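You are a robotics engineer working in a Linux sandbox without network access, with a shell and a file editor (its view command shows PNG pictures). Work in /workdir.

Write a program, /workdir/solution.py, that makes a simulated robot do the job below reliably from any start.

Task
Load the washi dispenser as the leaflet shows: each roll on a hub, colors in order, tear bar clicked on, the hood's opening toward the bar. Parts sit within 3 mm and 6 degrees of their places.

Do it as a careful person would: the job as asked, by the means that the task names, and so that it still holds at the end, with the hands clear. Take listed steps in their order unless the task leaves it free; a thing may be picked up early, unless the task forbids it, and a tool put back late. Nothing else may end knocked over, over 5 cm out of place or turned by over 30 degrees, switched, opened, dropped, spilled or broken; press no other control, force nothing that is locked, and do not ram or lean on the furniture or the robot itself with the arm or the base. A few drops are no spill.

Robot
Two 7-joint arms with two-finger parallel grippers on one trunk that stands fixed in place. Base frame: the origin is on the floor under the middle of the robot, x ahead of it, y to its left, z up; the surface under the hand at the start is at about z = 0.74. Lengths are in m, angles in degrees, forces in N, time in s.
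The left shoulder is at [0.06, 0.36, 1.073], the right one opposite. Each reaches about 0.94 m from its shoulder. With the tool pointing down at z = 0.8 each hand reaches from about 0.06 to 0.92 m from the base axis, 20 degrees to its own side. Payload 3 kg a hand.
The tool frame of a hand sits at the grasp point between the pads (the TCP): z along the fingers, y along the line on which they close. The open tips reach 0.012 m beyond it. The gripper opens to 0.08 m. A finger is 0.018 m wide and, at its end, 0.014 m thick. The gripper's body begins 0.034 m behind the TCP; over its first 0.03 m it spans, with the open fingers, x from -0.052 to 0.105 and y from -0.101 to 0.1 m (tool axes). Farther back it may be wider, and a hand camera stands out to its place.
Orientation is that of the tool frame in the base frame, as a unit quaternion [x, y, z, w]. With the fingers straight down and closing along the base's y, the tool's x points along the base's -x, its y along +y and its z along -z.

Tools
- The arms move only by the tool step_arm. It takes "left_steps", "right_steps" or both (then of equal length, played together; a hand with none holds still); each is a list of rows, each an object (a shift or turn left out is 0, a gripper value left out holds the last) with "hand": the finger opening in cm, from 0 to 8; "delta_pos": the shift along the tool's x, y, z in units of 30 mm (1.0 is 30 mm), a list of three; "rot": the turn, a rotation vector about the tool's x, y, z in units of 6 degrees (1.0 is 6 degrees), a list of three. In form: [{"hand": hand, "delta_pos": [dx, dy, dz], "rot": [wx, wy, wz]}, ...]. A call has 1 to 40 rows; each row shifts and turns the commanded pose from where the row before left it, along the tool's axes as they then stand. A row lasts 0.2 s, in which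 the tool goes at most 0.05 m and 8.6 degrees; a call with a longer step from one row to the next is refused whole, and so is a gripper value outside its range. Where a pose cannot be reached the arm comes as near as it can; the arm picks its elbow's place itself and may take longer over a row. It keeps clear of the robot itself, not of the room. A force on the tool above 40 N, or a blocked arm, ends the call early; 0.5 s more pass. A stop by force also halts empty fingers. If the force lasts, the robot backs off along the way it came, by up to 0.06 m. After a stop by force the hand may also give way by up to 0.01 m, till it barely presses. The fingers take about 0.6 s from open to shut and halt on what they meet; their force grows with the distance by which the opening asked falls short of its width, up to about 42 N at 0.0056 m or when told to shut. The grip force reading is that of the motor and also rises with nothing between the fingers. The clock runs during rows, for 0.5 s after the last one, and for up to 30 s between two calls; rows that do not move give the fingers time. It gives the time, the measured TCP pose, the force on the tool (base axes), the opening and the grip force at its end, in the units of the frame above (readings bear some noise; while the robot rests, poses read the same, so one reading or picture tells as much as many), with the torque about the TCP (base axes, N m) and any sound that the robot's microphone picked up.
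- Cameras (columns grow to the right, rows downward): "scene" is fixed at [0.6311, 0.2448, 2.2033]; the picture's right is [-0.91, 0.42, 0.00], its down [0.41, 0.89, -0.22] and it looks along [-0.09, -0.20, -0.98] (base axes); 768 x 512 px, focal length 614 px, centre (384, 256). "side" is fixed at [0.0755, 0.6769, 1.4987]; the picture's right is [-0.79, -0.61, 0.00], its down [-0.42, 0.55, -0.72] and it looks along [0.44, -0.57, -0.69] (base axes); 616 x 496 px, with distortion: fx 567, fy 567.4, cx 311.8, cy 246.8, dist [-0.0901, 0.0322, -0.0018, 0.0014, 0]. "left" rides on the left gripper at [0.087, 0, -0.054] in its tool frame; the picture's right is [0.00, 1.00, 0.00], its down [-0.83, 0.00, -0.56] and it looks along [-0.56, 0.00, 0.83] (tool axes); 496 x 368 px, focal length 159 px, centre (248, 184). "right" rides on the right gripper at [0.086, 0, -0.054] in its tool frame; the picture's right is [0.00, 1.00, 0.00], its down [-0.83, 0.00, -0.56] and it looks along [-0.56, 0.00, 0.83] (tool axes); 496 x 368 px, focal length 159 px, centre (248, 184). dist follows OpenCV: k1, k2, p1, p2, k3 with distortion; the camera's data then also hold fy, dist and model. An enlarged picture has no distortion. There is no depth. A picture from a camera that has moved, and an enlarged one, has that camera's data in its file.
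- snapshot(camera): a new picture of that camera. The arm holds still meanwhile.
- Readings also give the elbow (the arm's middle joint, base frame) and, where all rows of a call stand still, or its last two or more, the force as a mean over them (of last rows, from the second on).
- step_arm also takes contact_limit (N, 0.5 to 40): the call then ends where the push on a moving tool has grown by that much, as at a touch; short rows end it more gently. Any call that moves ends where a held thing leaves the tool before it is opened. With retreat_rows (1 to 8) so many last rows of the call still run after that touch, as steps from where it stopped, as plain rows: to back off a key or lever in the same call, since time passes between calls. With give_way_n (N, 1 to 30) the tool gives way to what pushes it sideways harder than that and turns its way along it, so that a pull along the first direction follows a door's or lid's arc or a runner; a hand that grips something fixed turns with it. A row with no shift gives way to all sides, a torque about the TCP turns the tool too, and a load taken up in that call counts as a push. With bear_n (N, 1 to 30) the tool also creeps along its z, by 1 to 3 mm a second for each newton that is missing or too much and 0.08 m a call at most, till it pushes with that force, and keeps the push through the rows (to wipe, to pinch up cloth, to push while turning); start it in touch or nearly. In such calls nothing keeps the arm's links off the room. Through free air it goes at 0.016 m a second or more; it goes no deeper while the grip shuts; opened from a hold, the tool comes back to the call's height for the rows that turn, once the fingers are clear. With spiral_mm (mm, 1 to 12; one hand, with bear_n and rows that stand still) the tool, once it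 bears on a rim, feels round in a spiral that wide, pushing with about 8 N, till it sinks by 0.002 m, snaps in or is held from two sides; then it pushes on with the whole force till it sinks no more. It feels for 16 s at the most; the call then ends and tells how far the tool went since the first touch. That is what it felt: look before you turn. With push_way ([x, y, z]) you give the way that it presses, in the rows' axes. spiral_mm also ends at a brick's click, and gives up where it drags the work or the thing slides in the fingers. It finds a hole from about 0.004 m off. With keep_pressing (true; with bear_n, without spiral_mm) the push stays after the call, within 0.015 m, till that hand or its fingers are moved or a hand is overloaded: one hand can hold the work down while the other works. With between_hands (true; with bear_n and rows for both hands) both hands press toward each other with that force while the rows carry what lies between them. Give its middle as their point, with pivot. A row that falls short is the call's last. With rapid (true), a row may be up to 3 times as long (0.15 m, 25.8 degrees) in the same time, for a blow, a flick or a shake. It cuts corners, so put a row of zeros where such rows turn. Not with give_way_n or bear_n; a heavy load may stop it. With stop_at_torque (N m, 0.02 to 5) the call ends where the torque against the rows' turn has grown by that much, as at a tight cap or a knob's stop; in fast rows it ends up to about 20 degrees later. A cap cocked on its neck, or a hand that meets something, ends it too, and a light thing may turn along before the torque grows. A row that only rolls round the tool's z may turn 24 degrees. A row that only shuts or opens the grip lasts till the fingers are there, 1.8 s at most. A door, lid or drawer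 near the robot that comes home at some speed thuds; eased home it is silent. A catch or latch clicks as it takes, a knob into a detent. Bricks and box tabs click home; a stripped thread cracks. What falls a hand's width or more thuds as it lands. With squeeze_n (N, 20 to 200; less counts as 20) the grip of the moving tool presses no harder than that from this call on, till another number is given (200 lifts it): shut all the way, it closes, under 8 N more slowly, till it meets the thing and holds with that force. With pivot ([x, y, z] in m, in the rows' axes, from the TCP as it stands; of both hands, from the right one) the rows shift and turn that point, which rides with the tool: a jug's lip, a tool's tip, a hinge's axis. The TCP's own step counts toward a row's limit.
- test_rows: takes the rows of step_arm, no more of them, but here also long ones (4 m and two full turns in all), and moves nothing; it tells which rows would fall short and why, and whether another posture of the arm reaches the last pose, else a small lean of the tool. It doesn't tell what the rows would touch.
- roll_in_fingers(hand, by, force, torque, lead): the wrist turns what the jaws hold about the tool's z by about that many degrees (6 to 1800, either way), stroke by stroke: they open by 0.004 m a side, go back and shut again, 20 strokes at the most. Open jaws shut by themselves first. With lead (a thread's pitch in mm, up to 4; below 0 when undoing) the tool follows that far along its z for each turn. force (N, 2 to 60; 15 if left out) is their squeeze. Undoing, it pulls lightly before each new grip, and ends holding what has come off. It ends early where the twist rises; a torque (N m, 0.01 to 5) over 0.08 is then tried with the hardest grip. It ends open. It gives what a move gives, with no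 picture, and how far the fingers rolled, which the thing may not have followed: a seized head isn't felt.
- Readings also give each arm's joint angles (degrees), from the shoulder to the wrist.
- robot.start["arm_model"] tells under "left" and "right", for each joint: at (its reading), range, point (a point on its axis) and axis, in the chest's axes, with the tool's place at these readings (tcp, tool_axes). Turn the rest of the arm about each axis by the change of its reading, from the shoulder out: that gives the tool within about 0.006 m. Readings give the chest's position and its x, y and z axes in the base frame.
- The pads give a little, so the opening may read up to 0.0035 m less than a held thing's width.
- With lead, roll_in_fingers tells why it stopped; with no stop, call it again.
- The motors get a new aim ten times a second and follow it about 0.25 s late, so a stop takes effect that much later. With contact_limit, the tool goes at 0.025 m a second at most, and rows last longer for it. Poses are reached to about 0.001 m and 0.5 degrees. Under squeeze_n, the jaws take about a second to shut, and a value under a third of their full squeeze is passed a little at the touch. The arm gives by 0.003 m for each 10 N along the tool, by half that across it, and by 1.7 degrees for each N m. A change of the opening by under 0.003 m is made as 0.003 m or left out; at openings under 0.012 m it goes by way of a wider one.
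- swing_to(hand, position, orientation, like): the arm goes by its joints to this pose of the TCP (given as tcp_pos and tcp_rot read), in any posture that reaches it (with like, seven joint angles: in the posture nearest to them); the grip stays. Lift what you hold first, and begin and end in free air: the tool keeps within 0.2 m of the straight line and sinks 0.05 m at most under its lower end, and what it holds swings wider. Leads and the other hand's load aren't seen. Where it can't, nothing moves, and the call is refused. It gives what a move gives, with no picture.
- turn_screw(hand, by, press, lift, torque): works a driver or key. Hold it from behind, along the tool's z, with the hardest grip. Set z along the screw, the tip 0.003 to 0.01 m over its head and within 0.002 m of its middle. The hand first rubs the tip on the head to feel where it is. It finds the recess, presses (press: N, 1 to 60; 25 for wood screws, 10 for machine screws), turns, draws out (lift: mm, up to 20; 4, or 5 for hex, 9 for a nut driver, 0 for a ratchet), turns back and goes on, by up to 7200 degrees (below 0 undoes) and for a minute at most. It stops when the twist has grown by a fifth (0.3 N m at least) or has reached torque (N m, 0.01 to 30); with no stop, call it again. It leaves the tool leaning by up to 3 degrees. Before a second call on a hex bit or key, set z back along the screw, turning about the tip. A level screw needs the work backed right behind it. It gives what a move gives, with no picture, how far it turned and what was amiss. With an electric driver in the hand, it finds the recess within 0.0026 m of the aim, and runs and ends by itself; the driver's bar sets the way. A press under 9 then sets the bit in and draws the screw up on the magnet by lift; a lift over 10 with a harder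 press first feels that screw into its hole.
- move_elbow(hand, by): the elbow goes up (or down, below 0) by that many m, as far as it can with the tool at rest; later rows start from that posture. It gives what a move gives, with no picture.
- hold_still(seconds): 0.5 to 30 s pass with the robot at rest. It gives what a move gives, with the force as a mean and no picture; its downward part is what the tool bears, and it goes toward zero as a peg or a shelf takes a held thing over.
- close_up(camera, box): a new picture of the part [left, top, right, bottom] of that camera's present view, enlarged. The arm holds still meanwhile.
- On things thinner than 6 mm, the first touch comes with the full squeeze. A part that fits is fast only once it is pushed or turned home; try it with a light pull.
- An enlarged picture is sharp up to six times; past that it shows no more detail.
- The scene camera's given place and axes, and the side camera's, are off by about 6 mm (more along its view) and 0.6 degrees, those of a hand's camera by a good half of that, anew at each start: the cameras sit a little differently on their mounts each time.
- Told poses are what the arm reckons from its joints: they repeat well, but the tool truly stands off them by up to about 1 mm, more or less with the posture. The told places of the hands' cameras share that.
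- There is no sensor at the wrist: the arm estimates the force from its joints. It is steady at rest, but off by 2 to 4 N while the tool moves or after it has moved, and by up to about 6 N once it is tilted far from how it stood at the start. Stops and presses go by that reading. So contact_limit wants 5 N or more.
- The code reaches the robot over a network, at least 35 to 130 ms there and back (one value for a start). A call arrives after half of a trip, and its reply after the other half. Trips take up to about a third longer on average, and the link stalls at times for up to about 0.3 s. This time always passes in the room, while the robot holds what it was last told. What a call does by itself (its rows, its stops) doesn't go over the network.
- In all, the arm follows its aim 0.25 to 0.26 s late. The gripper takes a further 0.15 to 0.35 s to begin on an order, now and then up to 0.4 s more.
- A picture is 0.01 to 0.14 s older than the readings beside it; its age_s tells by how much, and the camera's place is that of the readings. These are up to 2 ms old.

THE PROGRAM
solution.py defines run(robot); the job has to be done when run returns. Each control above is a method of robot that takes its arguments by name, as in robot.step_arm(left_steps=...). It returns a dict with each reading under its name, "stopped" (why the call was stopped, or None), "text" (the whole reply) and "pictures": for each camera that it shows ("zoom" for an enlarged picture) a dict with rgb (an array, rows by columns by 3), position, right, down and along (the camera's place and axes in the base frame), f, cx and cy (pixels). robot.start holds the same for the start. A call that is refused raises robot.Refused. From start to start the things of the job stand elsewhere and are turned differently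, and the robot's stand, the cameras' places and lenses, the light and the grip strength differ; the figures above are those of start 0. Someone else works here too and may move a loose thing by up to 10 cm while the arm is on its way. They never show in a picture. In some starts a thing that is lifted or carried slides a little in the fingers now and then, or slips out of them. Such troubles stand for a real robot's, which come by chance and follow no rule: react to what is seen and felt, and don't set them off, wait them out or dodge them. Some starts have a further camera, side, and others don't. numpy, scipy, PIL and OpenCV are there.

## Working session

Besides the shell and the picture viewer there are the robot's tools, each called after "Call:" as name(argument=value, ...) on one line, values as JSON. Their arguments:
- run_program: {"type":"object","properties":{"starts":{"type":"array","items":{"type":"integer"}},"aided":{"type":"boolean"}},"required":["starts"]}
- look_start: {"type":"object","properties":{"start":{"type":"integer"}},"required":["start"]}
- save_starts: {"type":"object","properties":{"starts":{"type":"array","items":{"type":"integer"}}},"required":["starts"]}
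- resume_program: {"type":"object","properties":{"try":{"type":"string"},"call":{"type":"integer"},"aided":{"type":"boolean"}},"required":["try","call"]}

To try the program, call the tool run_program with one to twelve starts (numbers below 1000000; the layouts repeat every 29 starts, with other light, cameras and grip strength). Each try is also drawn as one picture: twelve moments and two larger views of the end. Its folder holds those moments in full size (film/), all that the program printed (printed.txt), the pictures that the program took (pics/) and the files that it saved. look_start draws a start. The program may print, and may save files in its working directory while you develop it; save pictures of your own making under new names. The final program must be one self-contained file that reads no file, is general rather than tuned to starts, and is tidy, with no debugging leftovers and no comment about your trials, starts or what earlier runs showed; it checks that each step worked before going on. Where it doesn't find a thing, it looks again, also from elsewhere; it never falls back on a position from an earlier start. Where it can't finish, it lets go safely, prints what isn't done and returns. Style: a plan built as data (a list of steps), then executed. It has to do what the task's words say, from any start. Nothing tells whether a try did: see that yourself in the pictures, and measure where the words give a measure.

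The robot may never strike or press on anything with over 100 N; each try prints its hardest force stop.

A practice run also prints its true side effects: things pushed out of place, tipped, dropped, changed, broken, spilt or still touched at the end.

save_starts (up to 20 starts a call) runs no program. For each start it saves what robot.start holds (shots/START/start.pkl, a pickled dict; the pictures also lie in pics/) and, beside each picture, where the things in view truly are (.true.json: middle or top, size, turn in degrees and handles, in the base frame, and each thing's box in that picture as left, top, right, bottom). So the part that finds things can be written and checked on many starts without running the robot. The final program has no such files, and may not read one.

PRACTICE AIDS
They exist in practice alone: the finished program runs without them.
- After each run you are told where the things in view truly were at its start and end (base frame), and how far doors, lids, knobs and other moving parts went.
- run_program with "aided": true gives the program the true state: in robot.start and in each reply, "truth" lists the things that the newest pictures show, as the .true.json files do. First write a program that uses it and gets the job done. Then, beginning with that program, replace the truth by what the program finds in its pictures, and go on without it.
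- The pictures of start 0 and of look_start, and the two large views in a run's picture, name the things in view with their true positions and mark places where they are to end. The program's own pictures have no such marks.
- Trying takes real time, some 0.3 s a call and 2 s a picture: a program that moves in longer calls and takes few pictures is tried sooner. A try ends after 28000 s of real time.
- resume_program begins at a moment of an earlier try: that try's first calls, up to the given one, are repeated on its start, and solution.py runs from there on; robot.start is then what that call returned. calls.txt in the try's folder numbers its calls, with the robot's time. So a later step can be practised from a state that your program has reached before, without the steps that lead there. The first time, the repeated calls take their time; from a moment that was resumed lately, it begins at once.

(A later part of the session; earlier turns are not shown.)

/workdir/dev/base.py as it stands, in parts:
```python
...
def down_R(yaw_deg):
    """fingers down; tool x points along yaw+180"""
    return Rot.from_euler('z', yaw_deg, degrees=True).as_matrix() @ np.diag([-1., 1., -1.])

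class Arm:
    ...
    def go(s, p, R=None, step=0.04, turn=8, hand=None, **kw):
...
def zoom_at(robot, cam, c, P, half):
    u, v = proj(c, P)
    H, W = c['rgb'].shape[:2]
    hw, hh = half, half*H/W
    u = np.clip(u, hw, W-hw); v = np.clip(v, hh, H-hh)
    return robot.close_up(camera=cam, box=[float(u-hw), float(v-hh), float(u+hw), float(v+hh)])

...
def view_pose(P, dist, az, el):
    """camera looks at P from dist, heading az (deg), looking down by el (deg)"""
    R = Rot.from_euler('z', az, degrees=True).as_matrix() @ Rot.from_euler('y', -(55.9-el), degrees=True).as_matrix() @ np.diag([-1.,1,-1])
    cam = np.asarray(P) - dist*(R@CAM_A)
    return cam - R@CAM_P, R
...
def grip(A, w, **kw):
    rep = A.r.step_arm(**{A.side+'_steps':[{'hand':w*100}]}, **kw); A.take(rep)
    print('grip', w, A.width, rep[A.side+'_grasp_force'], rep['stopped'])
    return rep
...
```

View /tmp/a.png

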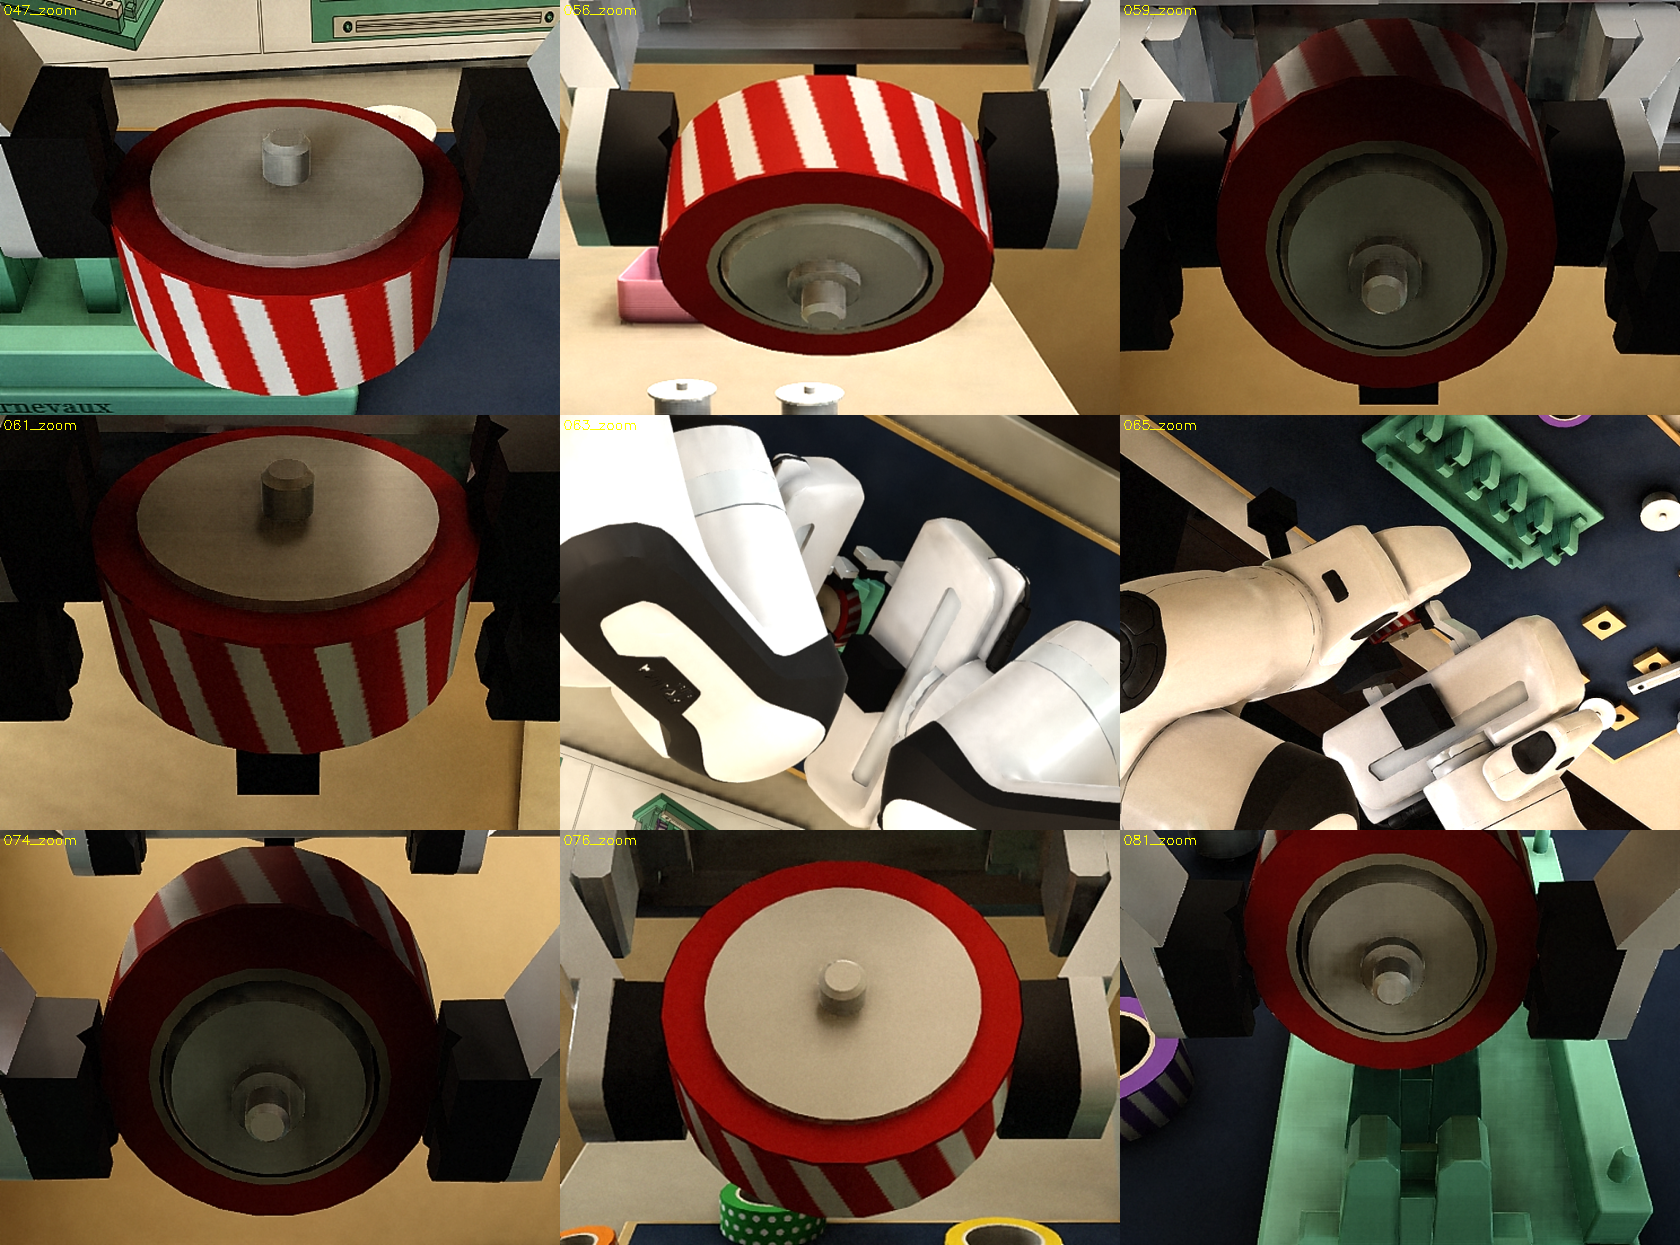

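```bash
cd /workdir; cat > dev/util.py <<'E'
import json,cv2,numpy as np,glob,pickle
from scipy.spatial.transform import Rotation as Rot
np.set_printoptions(precision=4,suppress=True,linewidth=200)
def load(path):
    c=json.load(open(path[:-4]+'.json'))
    for k in ('position','right','down','along'): c[k]=np.array(c[k])
    c['rgb']=cv2.imread(path)[...,::-1].copy()
    return c
def proj(c, P):
    d = np.asarray(P, float) - c['position']
    z = d @ c['along']
    return np.stack([c['cx'] + c['f']*(d @ c['right'])/z, c['cy'] + c['f']*(d @ c['down'])/z], -1)
def rect(c,O,ex,ey,ext,res,grid=0.01,gamma=0.7):
    u=np.arange(ext[0],ext[1],res); v=np.arange(ext[3],ext[2],-res)
    U,V=np.meshgrid(u,v)
    P=O+U[...,None]*ex+V[...,None]*ey
    uv=proj(c,P).astype(np.float32)-0.5
    im=cv2.remap(c['rgb'][...,::-1].copy(),uv[...,0],uv[...,1],cv2.INTER_CUBIC)
    im=(255*(im/255)**gamma).astype(np.uint8)
    ov=im.copy()
    for g in np.arange(-0.3,0.3,grid):
        x=int(round((g-ext[0])/res)); y=int(round((ext[3]-g)/res))
        cv2.line(ov,(x,0),(x,4000),(0,255,255),1); cv2.line(ov,(0,y),(4000,y),(0,255,255),1)
    im=cv2.addWeighted(im,.75,ov,.25,0)
    for g in np.arange(-0.3,0.3,grid):
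        x=int(round((g-ext[0])/res)); y=int(round((ext[3]-g)/res))
        cv2.putText(im,f'{g*1000:.0f}',(x,12),0,.4,(255,255,255)); cv2.putText(im,f'{g*1000:.0f}',(0,y),0,.4,(255,255,255))
    return im
E
cat dev/base.py > solution.py; cat >> solution.py <<'E'
import pickle
def run(robot):
    T = robot.start['truth']
    g = lambda n: [t for t in T if t['name']==n]
    L, G = Arm(robot,'left'), Arm(robot,'right')
    G.go([0.45,-0.6,1.1])
    b = np.array(g('dispenser base')[0]['centre'])
    log=[]
    def shot(tag,P,half):
        rep=robot.snapshot(camera='left'); c=rep['pictures']['left']
        for Q in P:
            d=(Q-c['position'])@c['along']
            z=zoom_at(robot,'left',c,Q,max(20,half*c['f']/d))['pictures']['zoom']
            log.append((tag,L.mp,L.mR,L.width,z))
        return c
    for az,el,dist in [(0,89,0.2),(0,56,0.2),(0,20,0.22),(-45,56,0.2),(-90,56,0.2),(-90,89,0.2),(-90,25,0.27),(-135,56,0.2),(-180,56,0.2),(-180,85,0.2),(-90,56,0.2),(0,56,0.2),(45,56,0.2),(85,56,0.2)]:
        p,R = view_pose(b,dist,az,el)
        if az==-180: L.go([p[0]+0.0,p[1],max(p[2],L.p[2])],R)
        L.go(p,R); print(az,el,L.mp-p)
        shot((az,el,'all'),[b],0.13)
        shot((az,el,'part'),[b+[0,y,0] for y in (-0.065,0.065)],0.055)
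    L.go([0.5,0.3,1.0],down_R(0))
    p,R=view_pose(np.array([0.55,0.6,0.74]),0.3,60,60); L.go(p,R)
    for w in (0.08,0.06,0.04,0.02,0.0):
        grip(L,w)
        c=robot.snapshot(camera='left')['pictures']['left']
        log.append((('fing','full'),L.mp,L.mR,L.width,c))
        shot(('fing',w),[L.mp+L.mR@[0,s*(w/2+0.012),-0.008] for s in (-1,1)],0.04)
    pickle.dump(log,open('log.pkl','wb'))
E
```

```text
(no output)
```

Call:
run_program(starts=[4], aided=true)

```text
start 4: the program ran to its end; ended at 49 s after 114 calls; force stops 0; side effects: none; picture: runs/009_start4/film.png
truly, at the start (base frame, m): dispenser base middle [0.568, -0.021, 0.773], turned -90.0 degrees; tape hub middle [0.654, -0.138, 0.763], turned 179.0 degrees; wide washi roll middle [0.471, -0.094, 0.757], turned -37.0 degrees; tape hub middle [0.515, -0.381, 0.763], turned 6.0 degrees; wide washi roll middle [0.393, 0.294, 0.754], turned 172.0 degrees; tape hub middle [0.455, -0.311, 0.763], turned -23.0 degrees; wide washi roll middle [0.566, 0.297, 0.757], turned -59.0 degrees; tape hub middle [0.555, -0.189, 0.763], turned 94.0 degrees; wide washi roll middle [0.472, 0.349, 0.757], turned 82.0 degrees; tape hub middle [0.581, -0.386, 0.763], turned 16.0 degrees; wide washi roll middle [0.666, 0.0, 0.757], turned -144.0 degrees; dispenser hood middle [0.678, 0.312, 0.784], turned -79.0 degrees; tear bar middle [0.579, -0.32, 0.762], turned -14.0 degrees; dispenser board middle [0.556, -0.021, 0.749], turned -90.0 degrees; dispenser leaflet middle [0.867, -0.073, 0.873], turned -83.0 degrees; burnisher middle [0.435, -0.69, 0.752], turned -86.0 degrees
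truly, at the end (base frame, m): dispenser base middle [0.568, -0.021, 0.773], turned -90.0 degrees; tape hub middle [0.654, -0.138, 0.763], turned 179.0 degrees; wide washi roll middle [0.471, -0.094, 0.757], turned -37.0 degrees; tape hub middle [0.515, -0.381, 0.763], turned 6.0 degrees; wide washi roll middle [0.393, 0.294, 0.754], turned 172.0 degrees; tape hub middle [0.455, -0.311, 0.763], turned -23.0 degrees; wide washi roll middle [0.566, 0.297, 0.757], turned -59.0 degrees; tape hub middle [0.555, -0.189, 0.763], turned 94.0 degrees; wide washi roll middle [0.472, 0.349, 0.757], turned 82.0 degrees; tape hub middle [0.581, -0.386, 0.763], turned 16.0 degrees; wide washi roll middle [0.666, 0.0, 0.757], turned -144.0 degrees; dispenser hood middle [0.678, 0.312, 0.784], turned -79.0 degrees; tear bar middle [0.579, -0.32, 0.762], turned -14.0 degrees; burnisher middle [0.435, -0.69, 0.752], turned -86.0 degrees; caddy middle [0.585, -0.73, 0.757], turned -90.0 degrees
0 89 [ 0.00025036  0.0003     -0.00033685]
0 56 [-0.00045482  0.0012     -0.00014441]
0 20 [-7.82483078e-05 -2.00000000e-04  2.36592960e-04]
-45 56 [ 2.17503842e-05 -6.21750384e-04  6.55594290e-04]
-90 56 [-5.00000000e-04 -6.45182455e-04  5.55942900e-05]
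-90 89 [ 0.0004     -0.00035036  0.00046315]
-90 25 [ 0.0001     -0.00106922 -0.00022166]
-135 56 [ 0.00017825 -0.00042175 -0.00044441]
-180 56 [ 0.00025482 -0.0008      0.00025559]
-180 85 [-4.11141211e-05 -6.00000000e-04 -2.33985707e-04]
-90 56 [-1.00000000e-04 -1.14518245e-03 -3.44405710e-04]
0 56 [-0.00025482 -0.0011     -0.00024441]
45 56 [ 2.17503842e-05 -1.17824962e-03  1.55594290e-04]
85 56 [-0.00039102 -0.00055126 -0.00064441]
grip 0.08 0.08 0.0 None
grip 0.06 0.06 0.1 None
grip 0.04 0.04 0.1 None
grip 0.02 0.02 0.1 None
grip 0.0 0.0 32.5 None
```

```bash
cd /workdir; cat > /tmp/v.py <<'E'
import sys; sys.path.insert(0,'/workdir/dev')
from util import *
log=pickle.load(open('runs/009_start4/log.pkl','rb'))
ims=[cv2.rotate(l[4]['rgb'][...,::-1],cv2.ROTATE_180) for l in log if l[0][-1]=='all']
ims+=[cv2.rotate(l[4]['rgb'][...,::-1],cv2.ROTATE_180) for l in log if l[0][0]=='fing'][:6]
cv2.imwrite('/tmp/a.png',np.vstack([np.hstack(ims[i:i+4]) for i in range(0,20,4)]))
E
python3 /tmp/v.py
```

```text
(no output)
```

View /tmp/a.png

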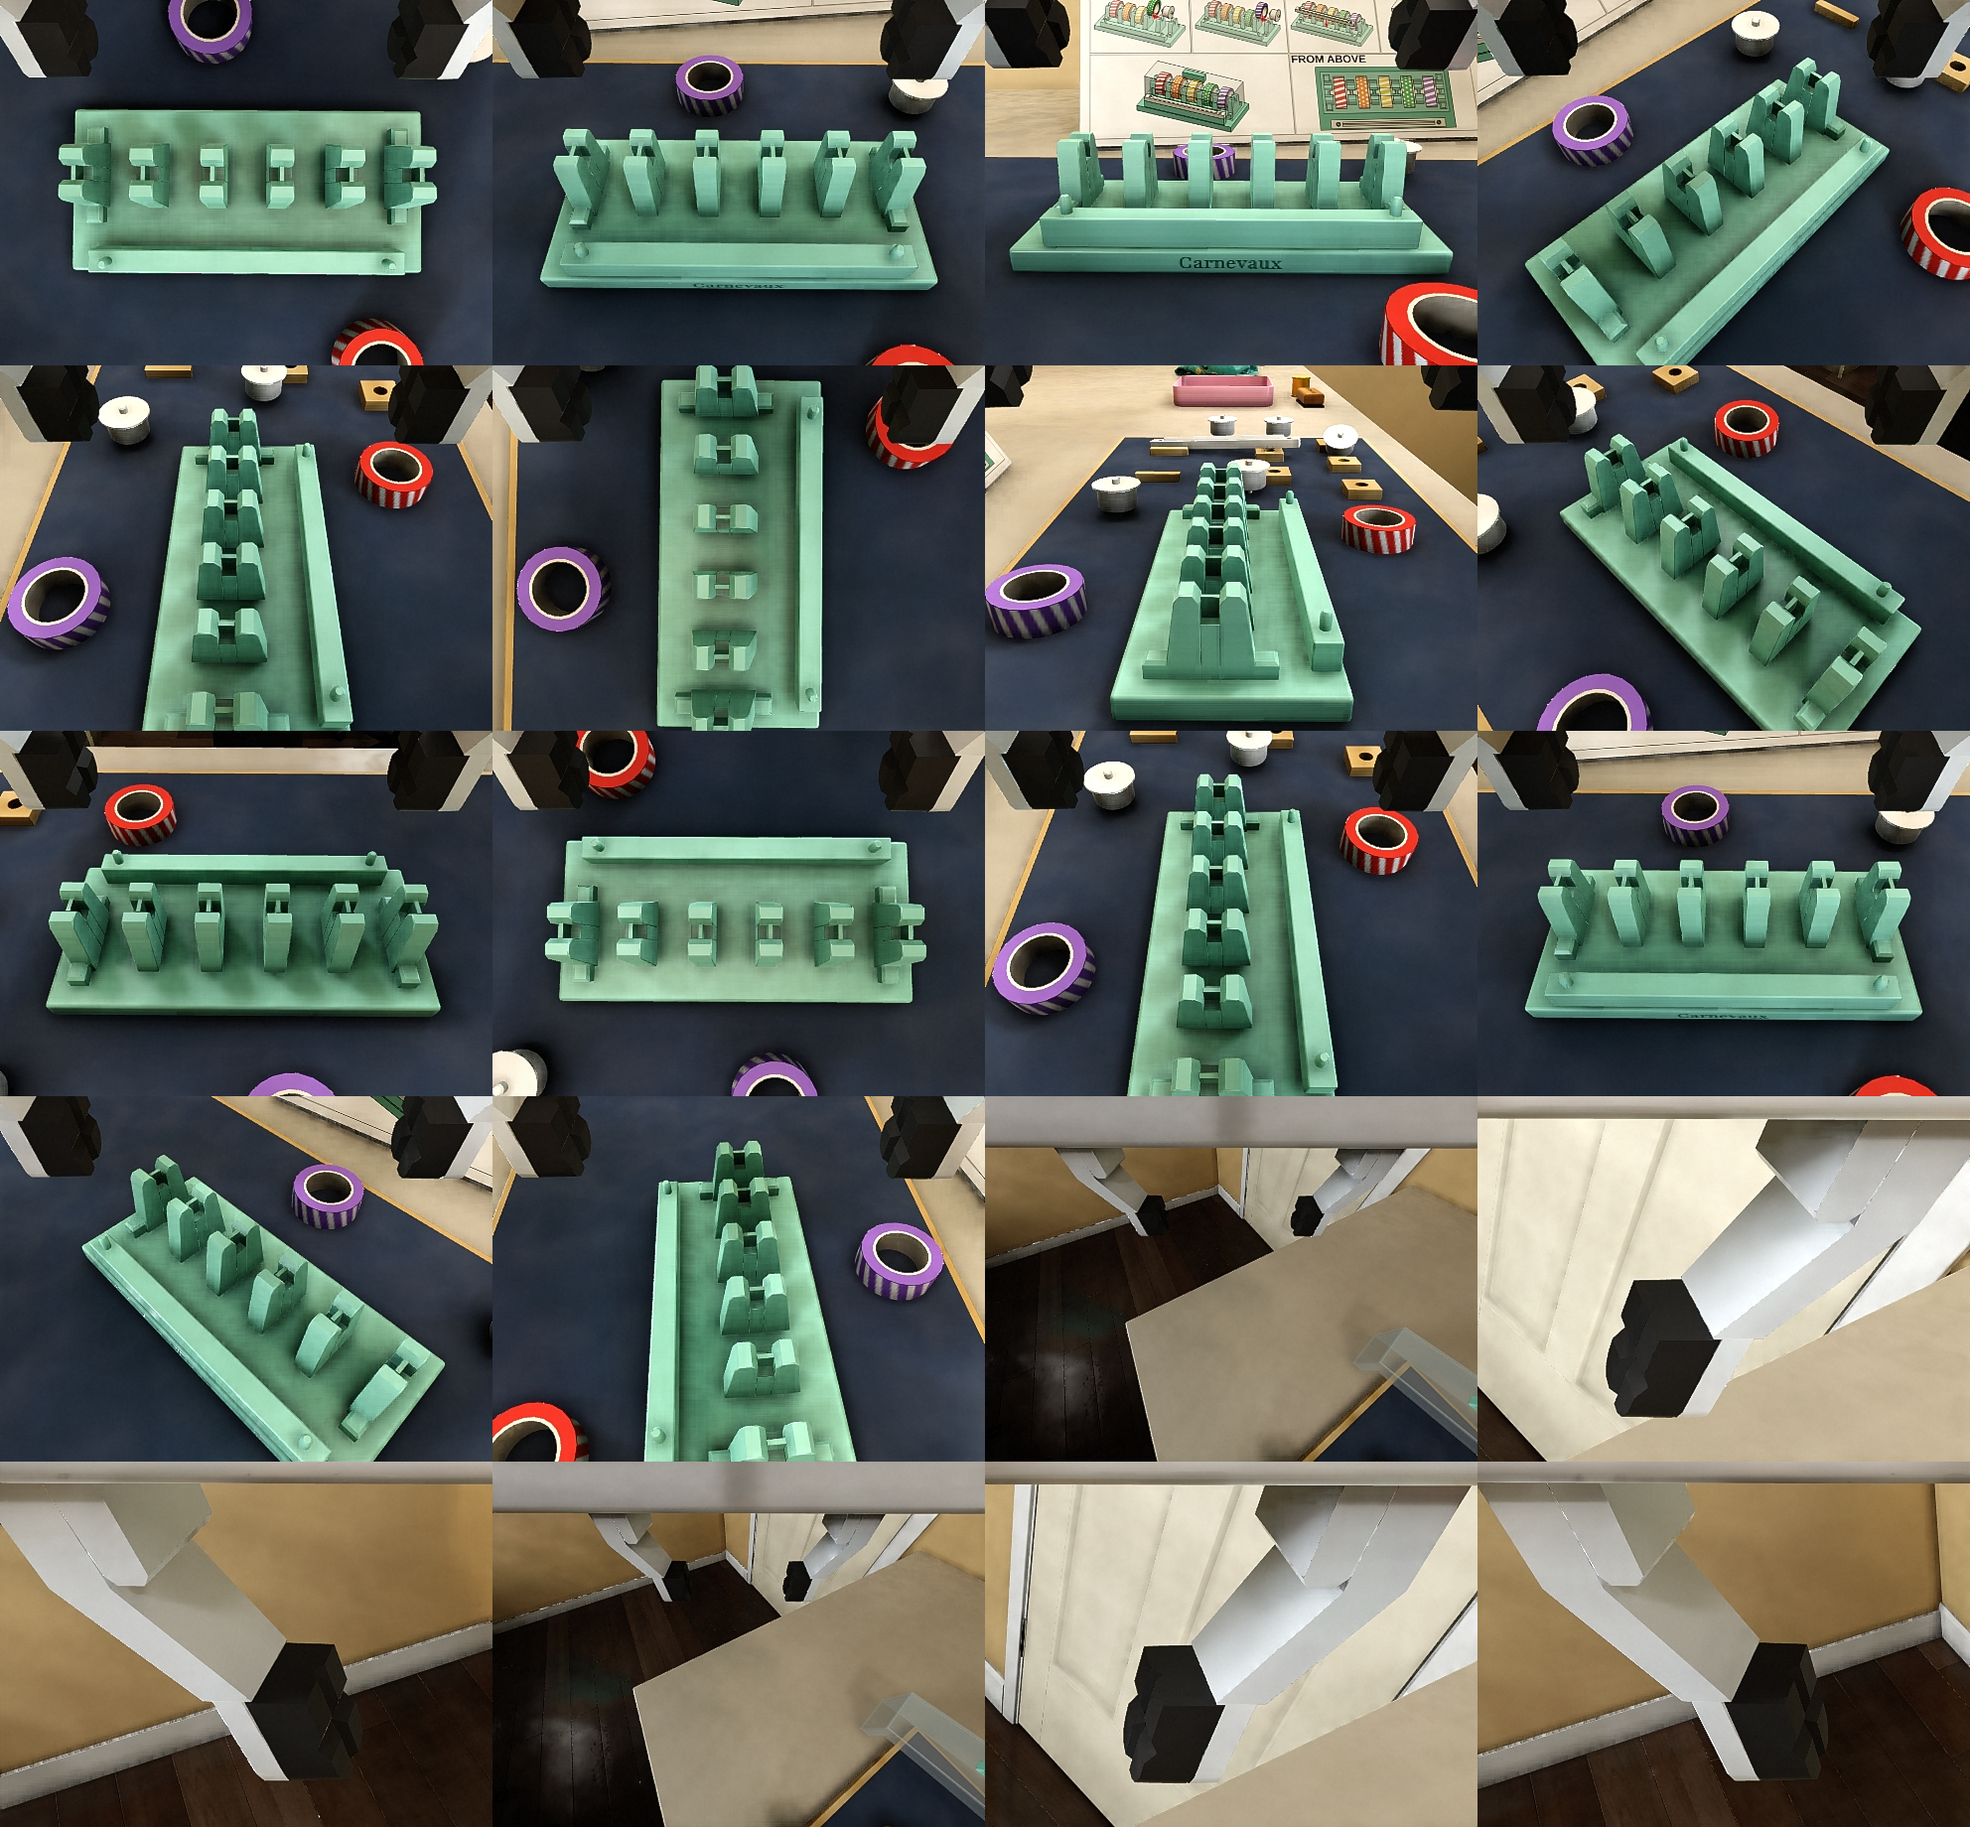

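```bash
cd /workdir; cat > dev/fitdev.py <<'E'
"""free-parameter multi-view edge fitting, for measuring the parts"""
from util import *
from scipy.optimize import least_squares
from scipy.spatial import ConvexHull
def corrected(c,d):
    R=np.stack([c['right'],c['down'],c['along']],1)
    R=Rot.from_matrix(R).as_matrix()
    o=dict(c); o['position']=c['position']+R@d[:3]
    R=R@Rot.from_rotvec(d[3:6]).as_matrix()
    o['right'],o['down'],o['along']=R.T
    return o
def smooth(c):
    if 'sm' not in c: c['sm']=cv2.GaussianBlur(c['rgb'].astype(np.float32),(0,0),0.7)
    return c['sm']
def search(c,P,T,reach):
    uv=proj(c,P); t=proj(c,P+T*1e-4)-uv; t/=np.linalg.norm(t,axis=1,keepdims=True)+1e-12
    n=np.stack([-t[:,1],t[:,0]],1)
    s=np.arange(-reach-1,reach+1.01,0.5)
    prof=0
    for k in (-1.5,0,1.5):
        q=(uv[:,None]+n[:,None]*s[None,:,None]+t[:,None]*k-0.5).astype(np.float32)
        prof=prof+cv2.remap(smooth(c),q[...,0],q[...,1],cv2.INTER_CUBIC,borderMode=cv2.BORDER_REPLICATE)/3
    g=np.linalg.norm(prof[:,2:]-prof[:,:-2],axis=2); s=s[1:-1]
    pk=np.zeros_like(g); pk[:,1:-1]=np.where((g[:,1:-1]>=g[:,2:])&(g[:,1:-1]>g[:,:-2]),g[:,1:-1],0)
    i=np.argmax(np.sqrt(pk)*np.exp(-0.5*(s/(0.7*reach))**2),1); r=np.arange(len(i)); i=np.clip(i,1,len(s)-2)
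    a,b,d=g[r,i-1],g[r,i],g[r,i+1]
    off=s[i]+0.5*np.clip(0.5*(a-d)/np.minimum(a-2*b+d,-1e-6),-1,1)
    H,W=c['rgb'].shape[:2]
    ok=(uv[:,0]>reach+3)&(uv[:,0]<W-reach-3)&(uv[:,1]>reach+3)&(uv[:,1]<H-reach-3)&((P-c['position'])@c['along']>0.02)
    return uv+n*off[:,None],n,np.where(ok,pk[r,i],0)
def seg(a,b,n,trim=0.1):
    a,b=np.array(a,float),np.array(b,float); s=np.linspace(trim,1-trim,n)[:,None]
    return a+(b-a)*s, np.tile((b-a)/np.linalg.norm(b-a),(n,1))
def circ(r,z,n=48):
    a=(np.arange(n)+.5)*2*np.pi/n
    return np.stack([r*np.cos(a),r*np.sin(a),np.full(n,z)],1),np.stack([-np.sin(a),np.cos(a),0*a],1)
def cat(L): return np.vstack([l[0] for l in L]),np.vstack([l[1] for l in L])
def fit(p0,free,views,model,reaches,cam=lambda p,v:corrected(v,p['he']),thr=6,verbose=True):
    """model(p,view)->P,T,visible"""
    p={k:np.atleast_1d(np.array(v,float)).copy() for k,v in p0.items()}
    def unpack(x):
        q=dict(p); i=0
        for k in free: q[k]=x[i:i+len(p[k])]; i+=len(p[k])
        return {k:(v[0] if len(v)==1 else v) for k,v in q.items()}
    x=np.concatenate([p[k] for k in free])
    for reach in reaches:
        q=unpack(x); A=[]
        for v in views:
            smooth(v); c=cam(q,v); P,T,vis=model(q,c,True)
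            e,n,g=search(c,P,T,reach)
            m=vis&(g>thr); A.append((m,e[m],n[m],np.minimum(g[m]/25,1)))
        def res(x):
            q=unpack(x); out=[]
            for v,(m,e,n,w) in zip(views,A):
                c=cam(q,v); P=model(q,c,False)[0]
                out.append(((proj(c,P[m])-e)*n).sum(1)*w)
            return np.concatenate(out+[(x-x0)*100])
        x0=x.copy()
        r=least_squares(res,x,loss='cauchy',f_scale=max(0.4,reach/5),x_scale=1e-3,diff_step=None,max_nfev=12); x=r.x
        if verbose: print('reach',reach,'n',len(r.fun),'med',np.median(np.abs(r.fun)))
    return unpack(x)
def draw(c,P,vis,scale=2):
    im=cv2.resize(c['rgb'][...,::-1],None,fx=scale,fy=scale,interpolation=cv2.INTER_CUBIC)
    for u in proj(c,P[vis]):
        if np.abs(u).max()<3000: cv2.circle(im,(int((u[0]*scale-.5)*16),int((u[1]*scale-.5)*16)),14,(255,0,255),-1,cv2.LINE_AA,4)
    return cv2.rotate(im,cv2.ROTATE_180)
E
cat > /tmp/v.py <<'E'
import sys; sys.path.insert(0,'/workdir/dev')
from fitdev import *
log=pickle.load(open('runs/009_start4/log.pkl','rb'))
views=[l[4] for l in log if l[0][-1]=='all']
def model(p,c,vis):
    L=[]
    for k in ('r1','r2'):
        for r in (p['ro'],p['rm']):
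            P,T=circ(r,0); L.append((P+p[k],T))
    R=Rot.from_euler('z',p['yaw']).as_matrix(); hx,hy=p['h']
    C=[(-hx,-hy,0),(hx,-hy,0),(hx,hy,0),(-hx,hy,0)]
    V=[np.ones(48*4,bool)]
    for i in range(4):
        P,T=seg(C[i],C[(i+1)%4],30); P=P@R.T+p['b']; T=T@R.T; L.append((P,T))
        out=np.cross(T[0],[0,0,1]); V.append((c['position']-P)@out<0.0)
    return *cat(L),np.concatenate(V)
p=dict(he=np.zeros(6),r1=[.471,-.094,.765],r2=[.666,0,.765],ro=.023,rm=.0155,b=[.568,-.021,.758],yaw=-np.pi/2,h=[.097,.045])
p=fit(p,['he'],views,model,[12,8,6])
p=fit(p,['he','r1','r2','ro','rm','b','yaw','h'],views,model,[5,3,2,2])
print(p); print(np.degrees(p['he'][3:]))
pickle.dump(p,open('/tmp/p.pkl','wb'))
ims=[]
for v in views[:12]:
    c=corrected(v,p['he']); P,T,vis=model(p,c,1); ims.append(draw(c,P,vis,1))
cv2.imwrite('/tmp/a.png',np.vstack([np.hstack(ims[i:i+3]) for i in range(0,12,3)]))
E
python3 /tmp/v.py
```

```text
reach 12 n 3082 med 1.5760715404671513
reach 8 n 3074 med 1.260538052617807
reach 6 n 3063 med 1.163172674680294
reach 5 n 3049 med 0.41463145785913336
reach 3 n 2986 med 0.3016761924661321
reach 2 n 2940 med 0.2822530460968367
reach 2 n 2931 med 0.2780858818396464
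{'he': array([-0.0014,  0.0034,  0.0034,  0.0008,  0.0048, -0.007 ]), 'r1': array([ 0.4713, -0.0942,  0.7655]), 'r2': array([ 0.6642, -0.0011,  0.7653]), 'ro': np.float64(0.022688350805364355), 'rm': np.float64(0.014575056548920317), 'b': array([ 0.5663, -0.0219,  0.7606]), 'yaw': np.float64(-1.5703611959105515), 'h': array([0.0958, 0.0452])}
[ 0.0448  0.2744 -0.3989]
```

View /tmp/a.png

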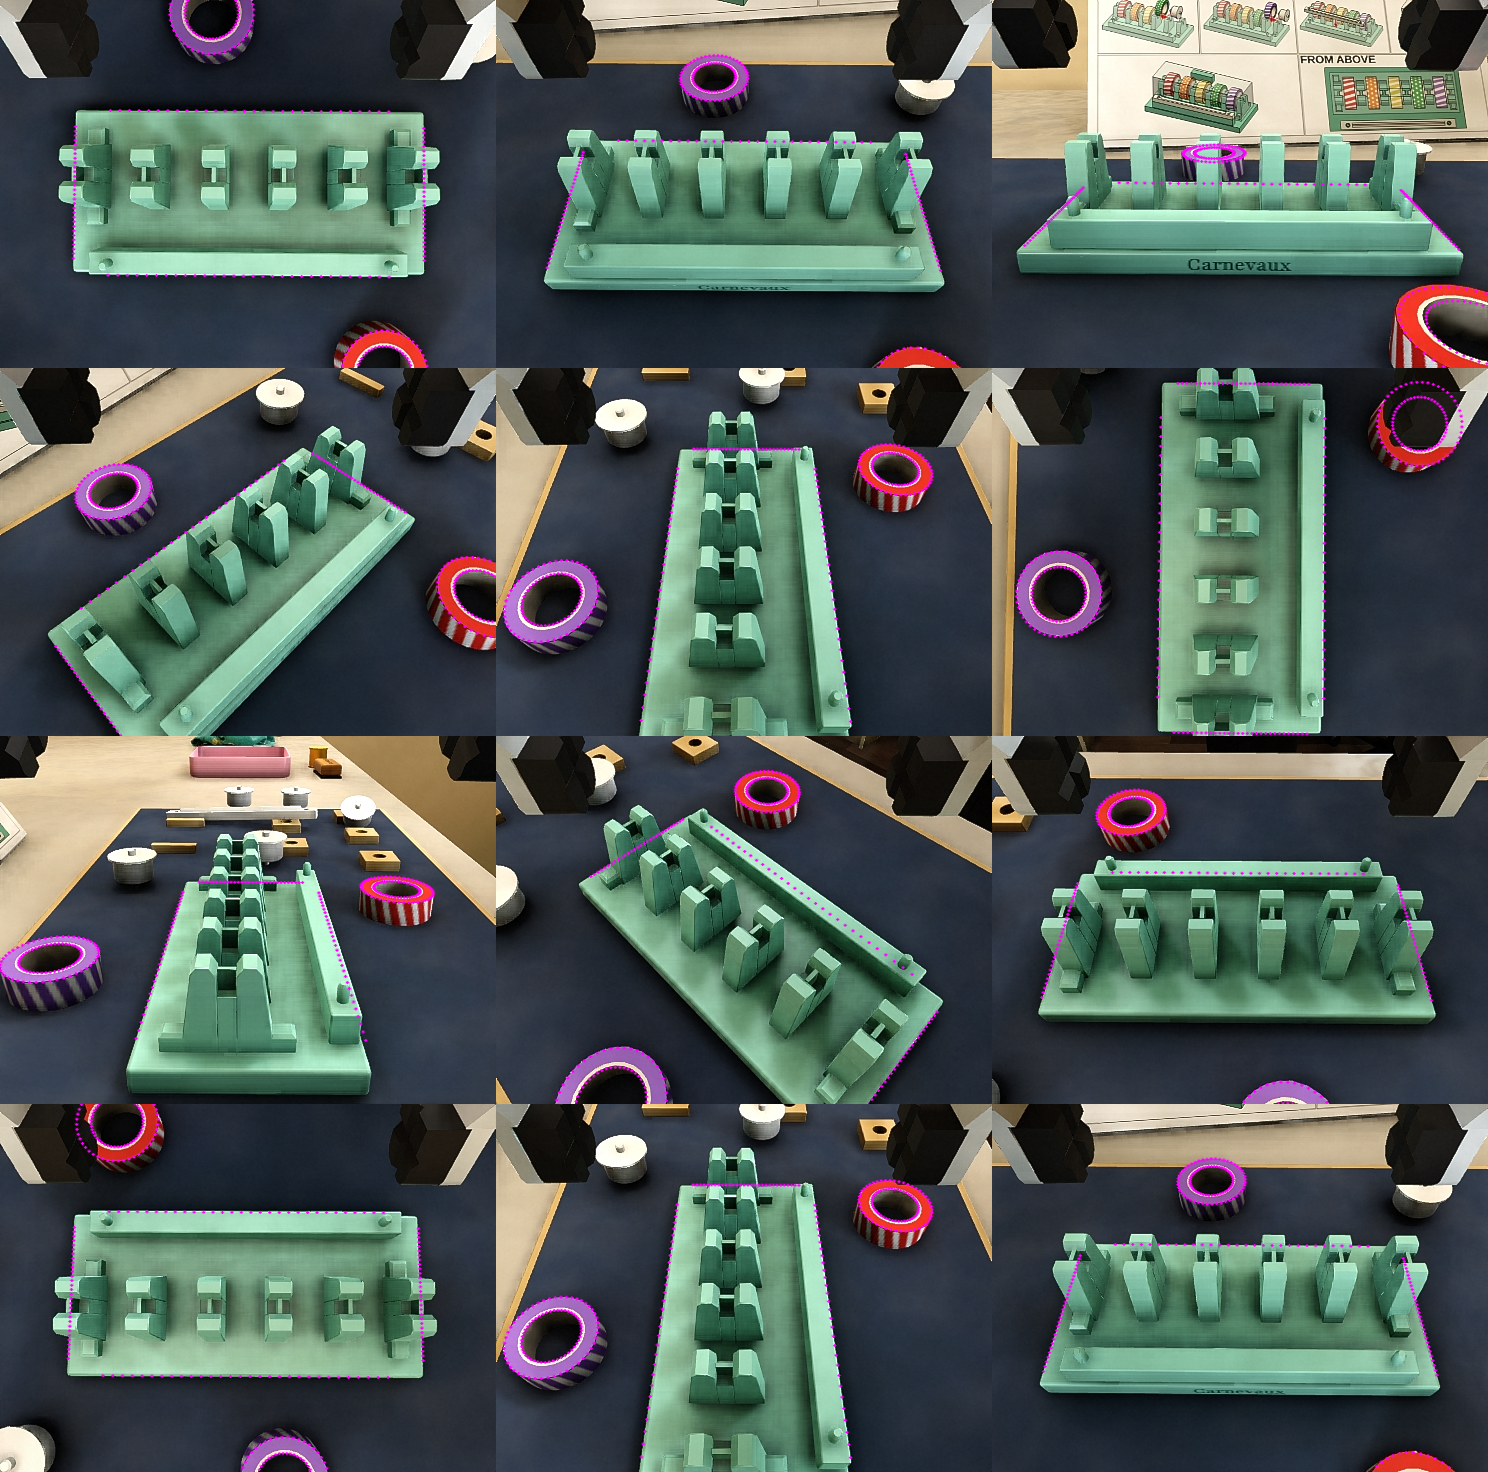

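```bash
cd /workdir; cat > /tmp/v.py <<'E'
import sys; sys.path.insert(0,'/workdir/dev')
from fitdev import *
log=pickle.load(open('runs/009_start4/log.pkl','rb')); p=pickle.load(open('/tmp/p.pkl','rb'))
def V(az,el,k): return corrected([l[4] for l in log if l[0]==(az,el,'part')][k],p['he'])
O=np.array([0.5668,-0.0219,0.7493]); X=np.array([0,-1.,0]); Y=np.array([1.,0,0]); Z=np.array([0,0,1.])
a=rect(V(-90,25,1),O-X*0.0825,Y,Z,(-0.05,0.05,-0.005,0.06),0.0001,0.005)
b=rect(V(0,89,1),O+Z*0.049,X,Y,(-0.1,0,-0.02,0.045),0.0001,0.005)
c=rect(V(0,89,1),O+Z*0.011,X,Y,(-0.1,0,-0.02,0.045),0.0001,0.005)
d=rect(V(0,20,1),O-Y*0.036,X,Z,(-0.1,0,-0.005,0.06),0.0001,0.005)
cv2.imwrite('/tmp/a.png',np.vstack([np.hstack([a[:650,:1000],b[:650,:1000]]),np.hstack([d[:650,:1000],c[:650,:1000]])]))
E
python3 /tmp/v.py
```

```text
(no output)
```

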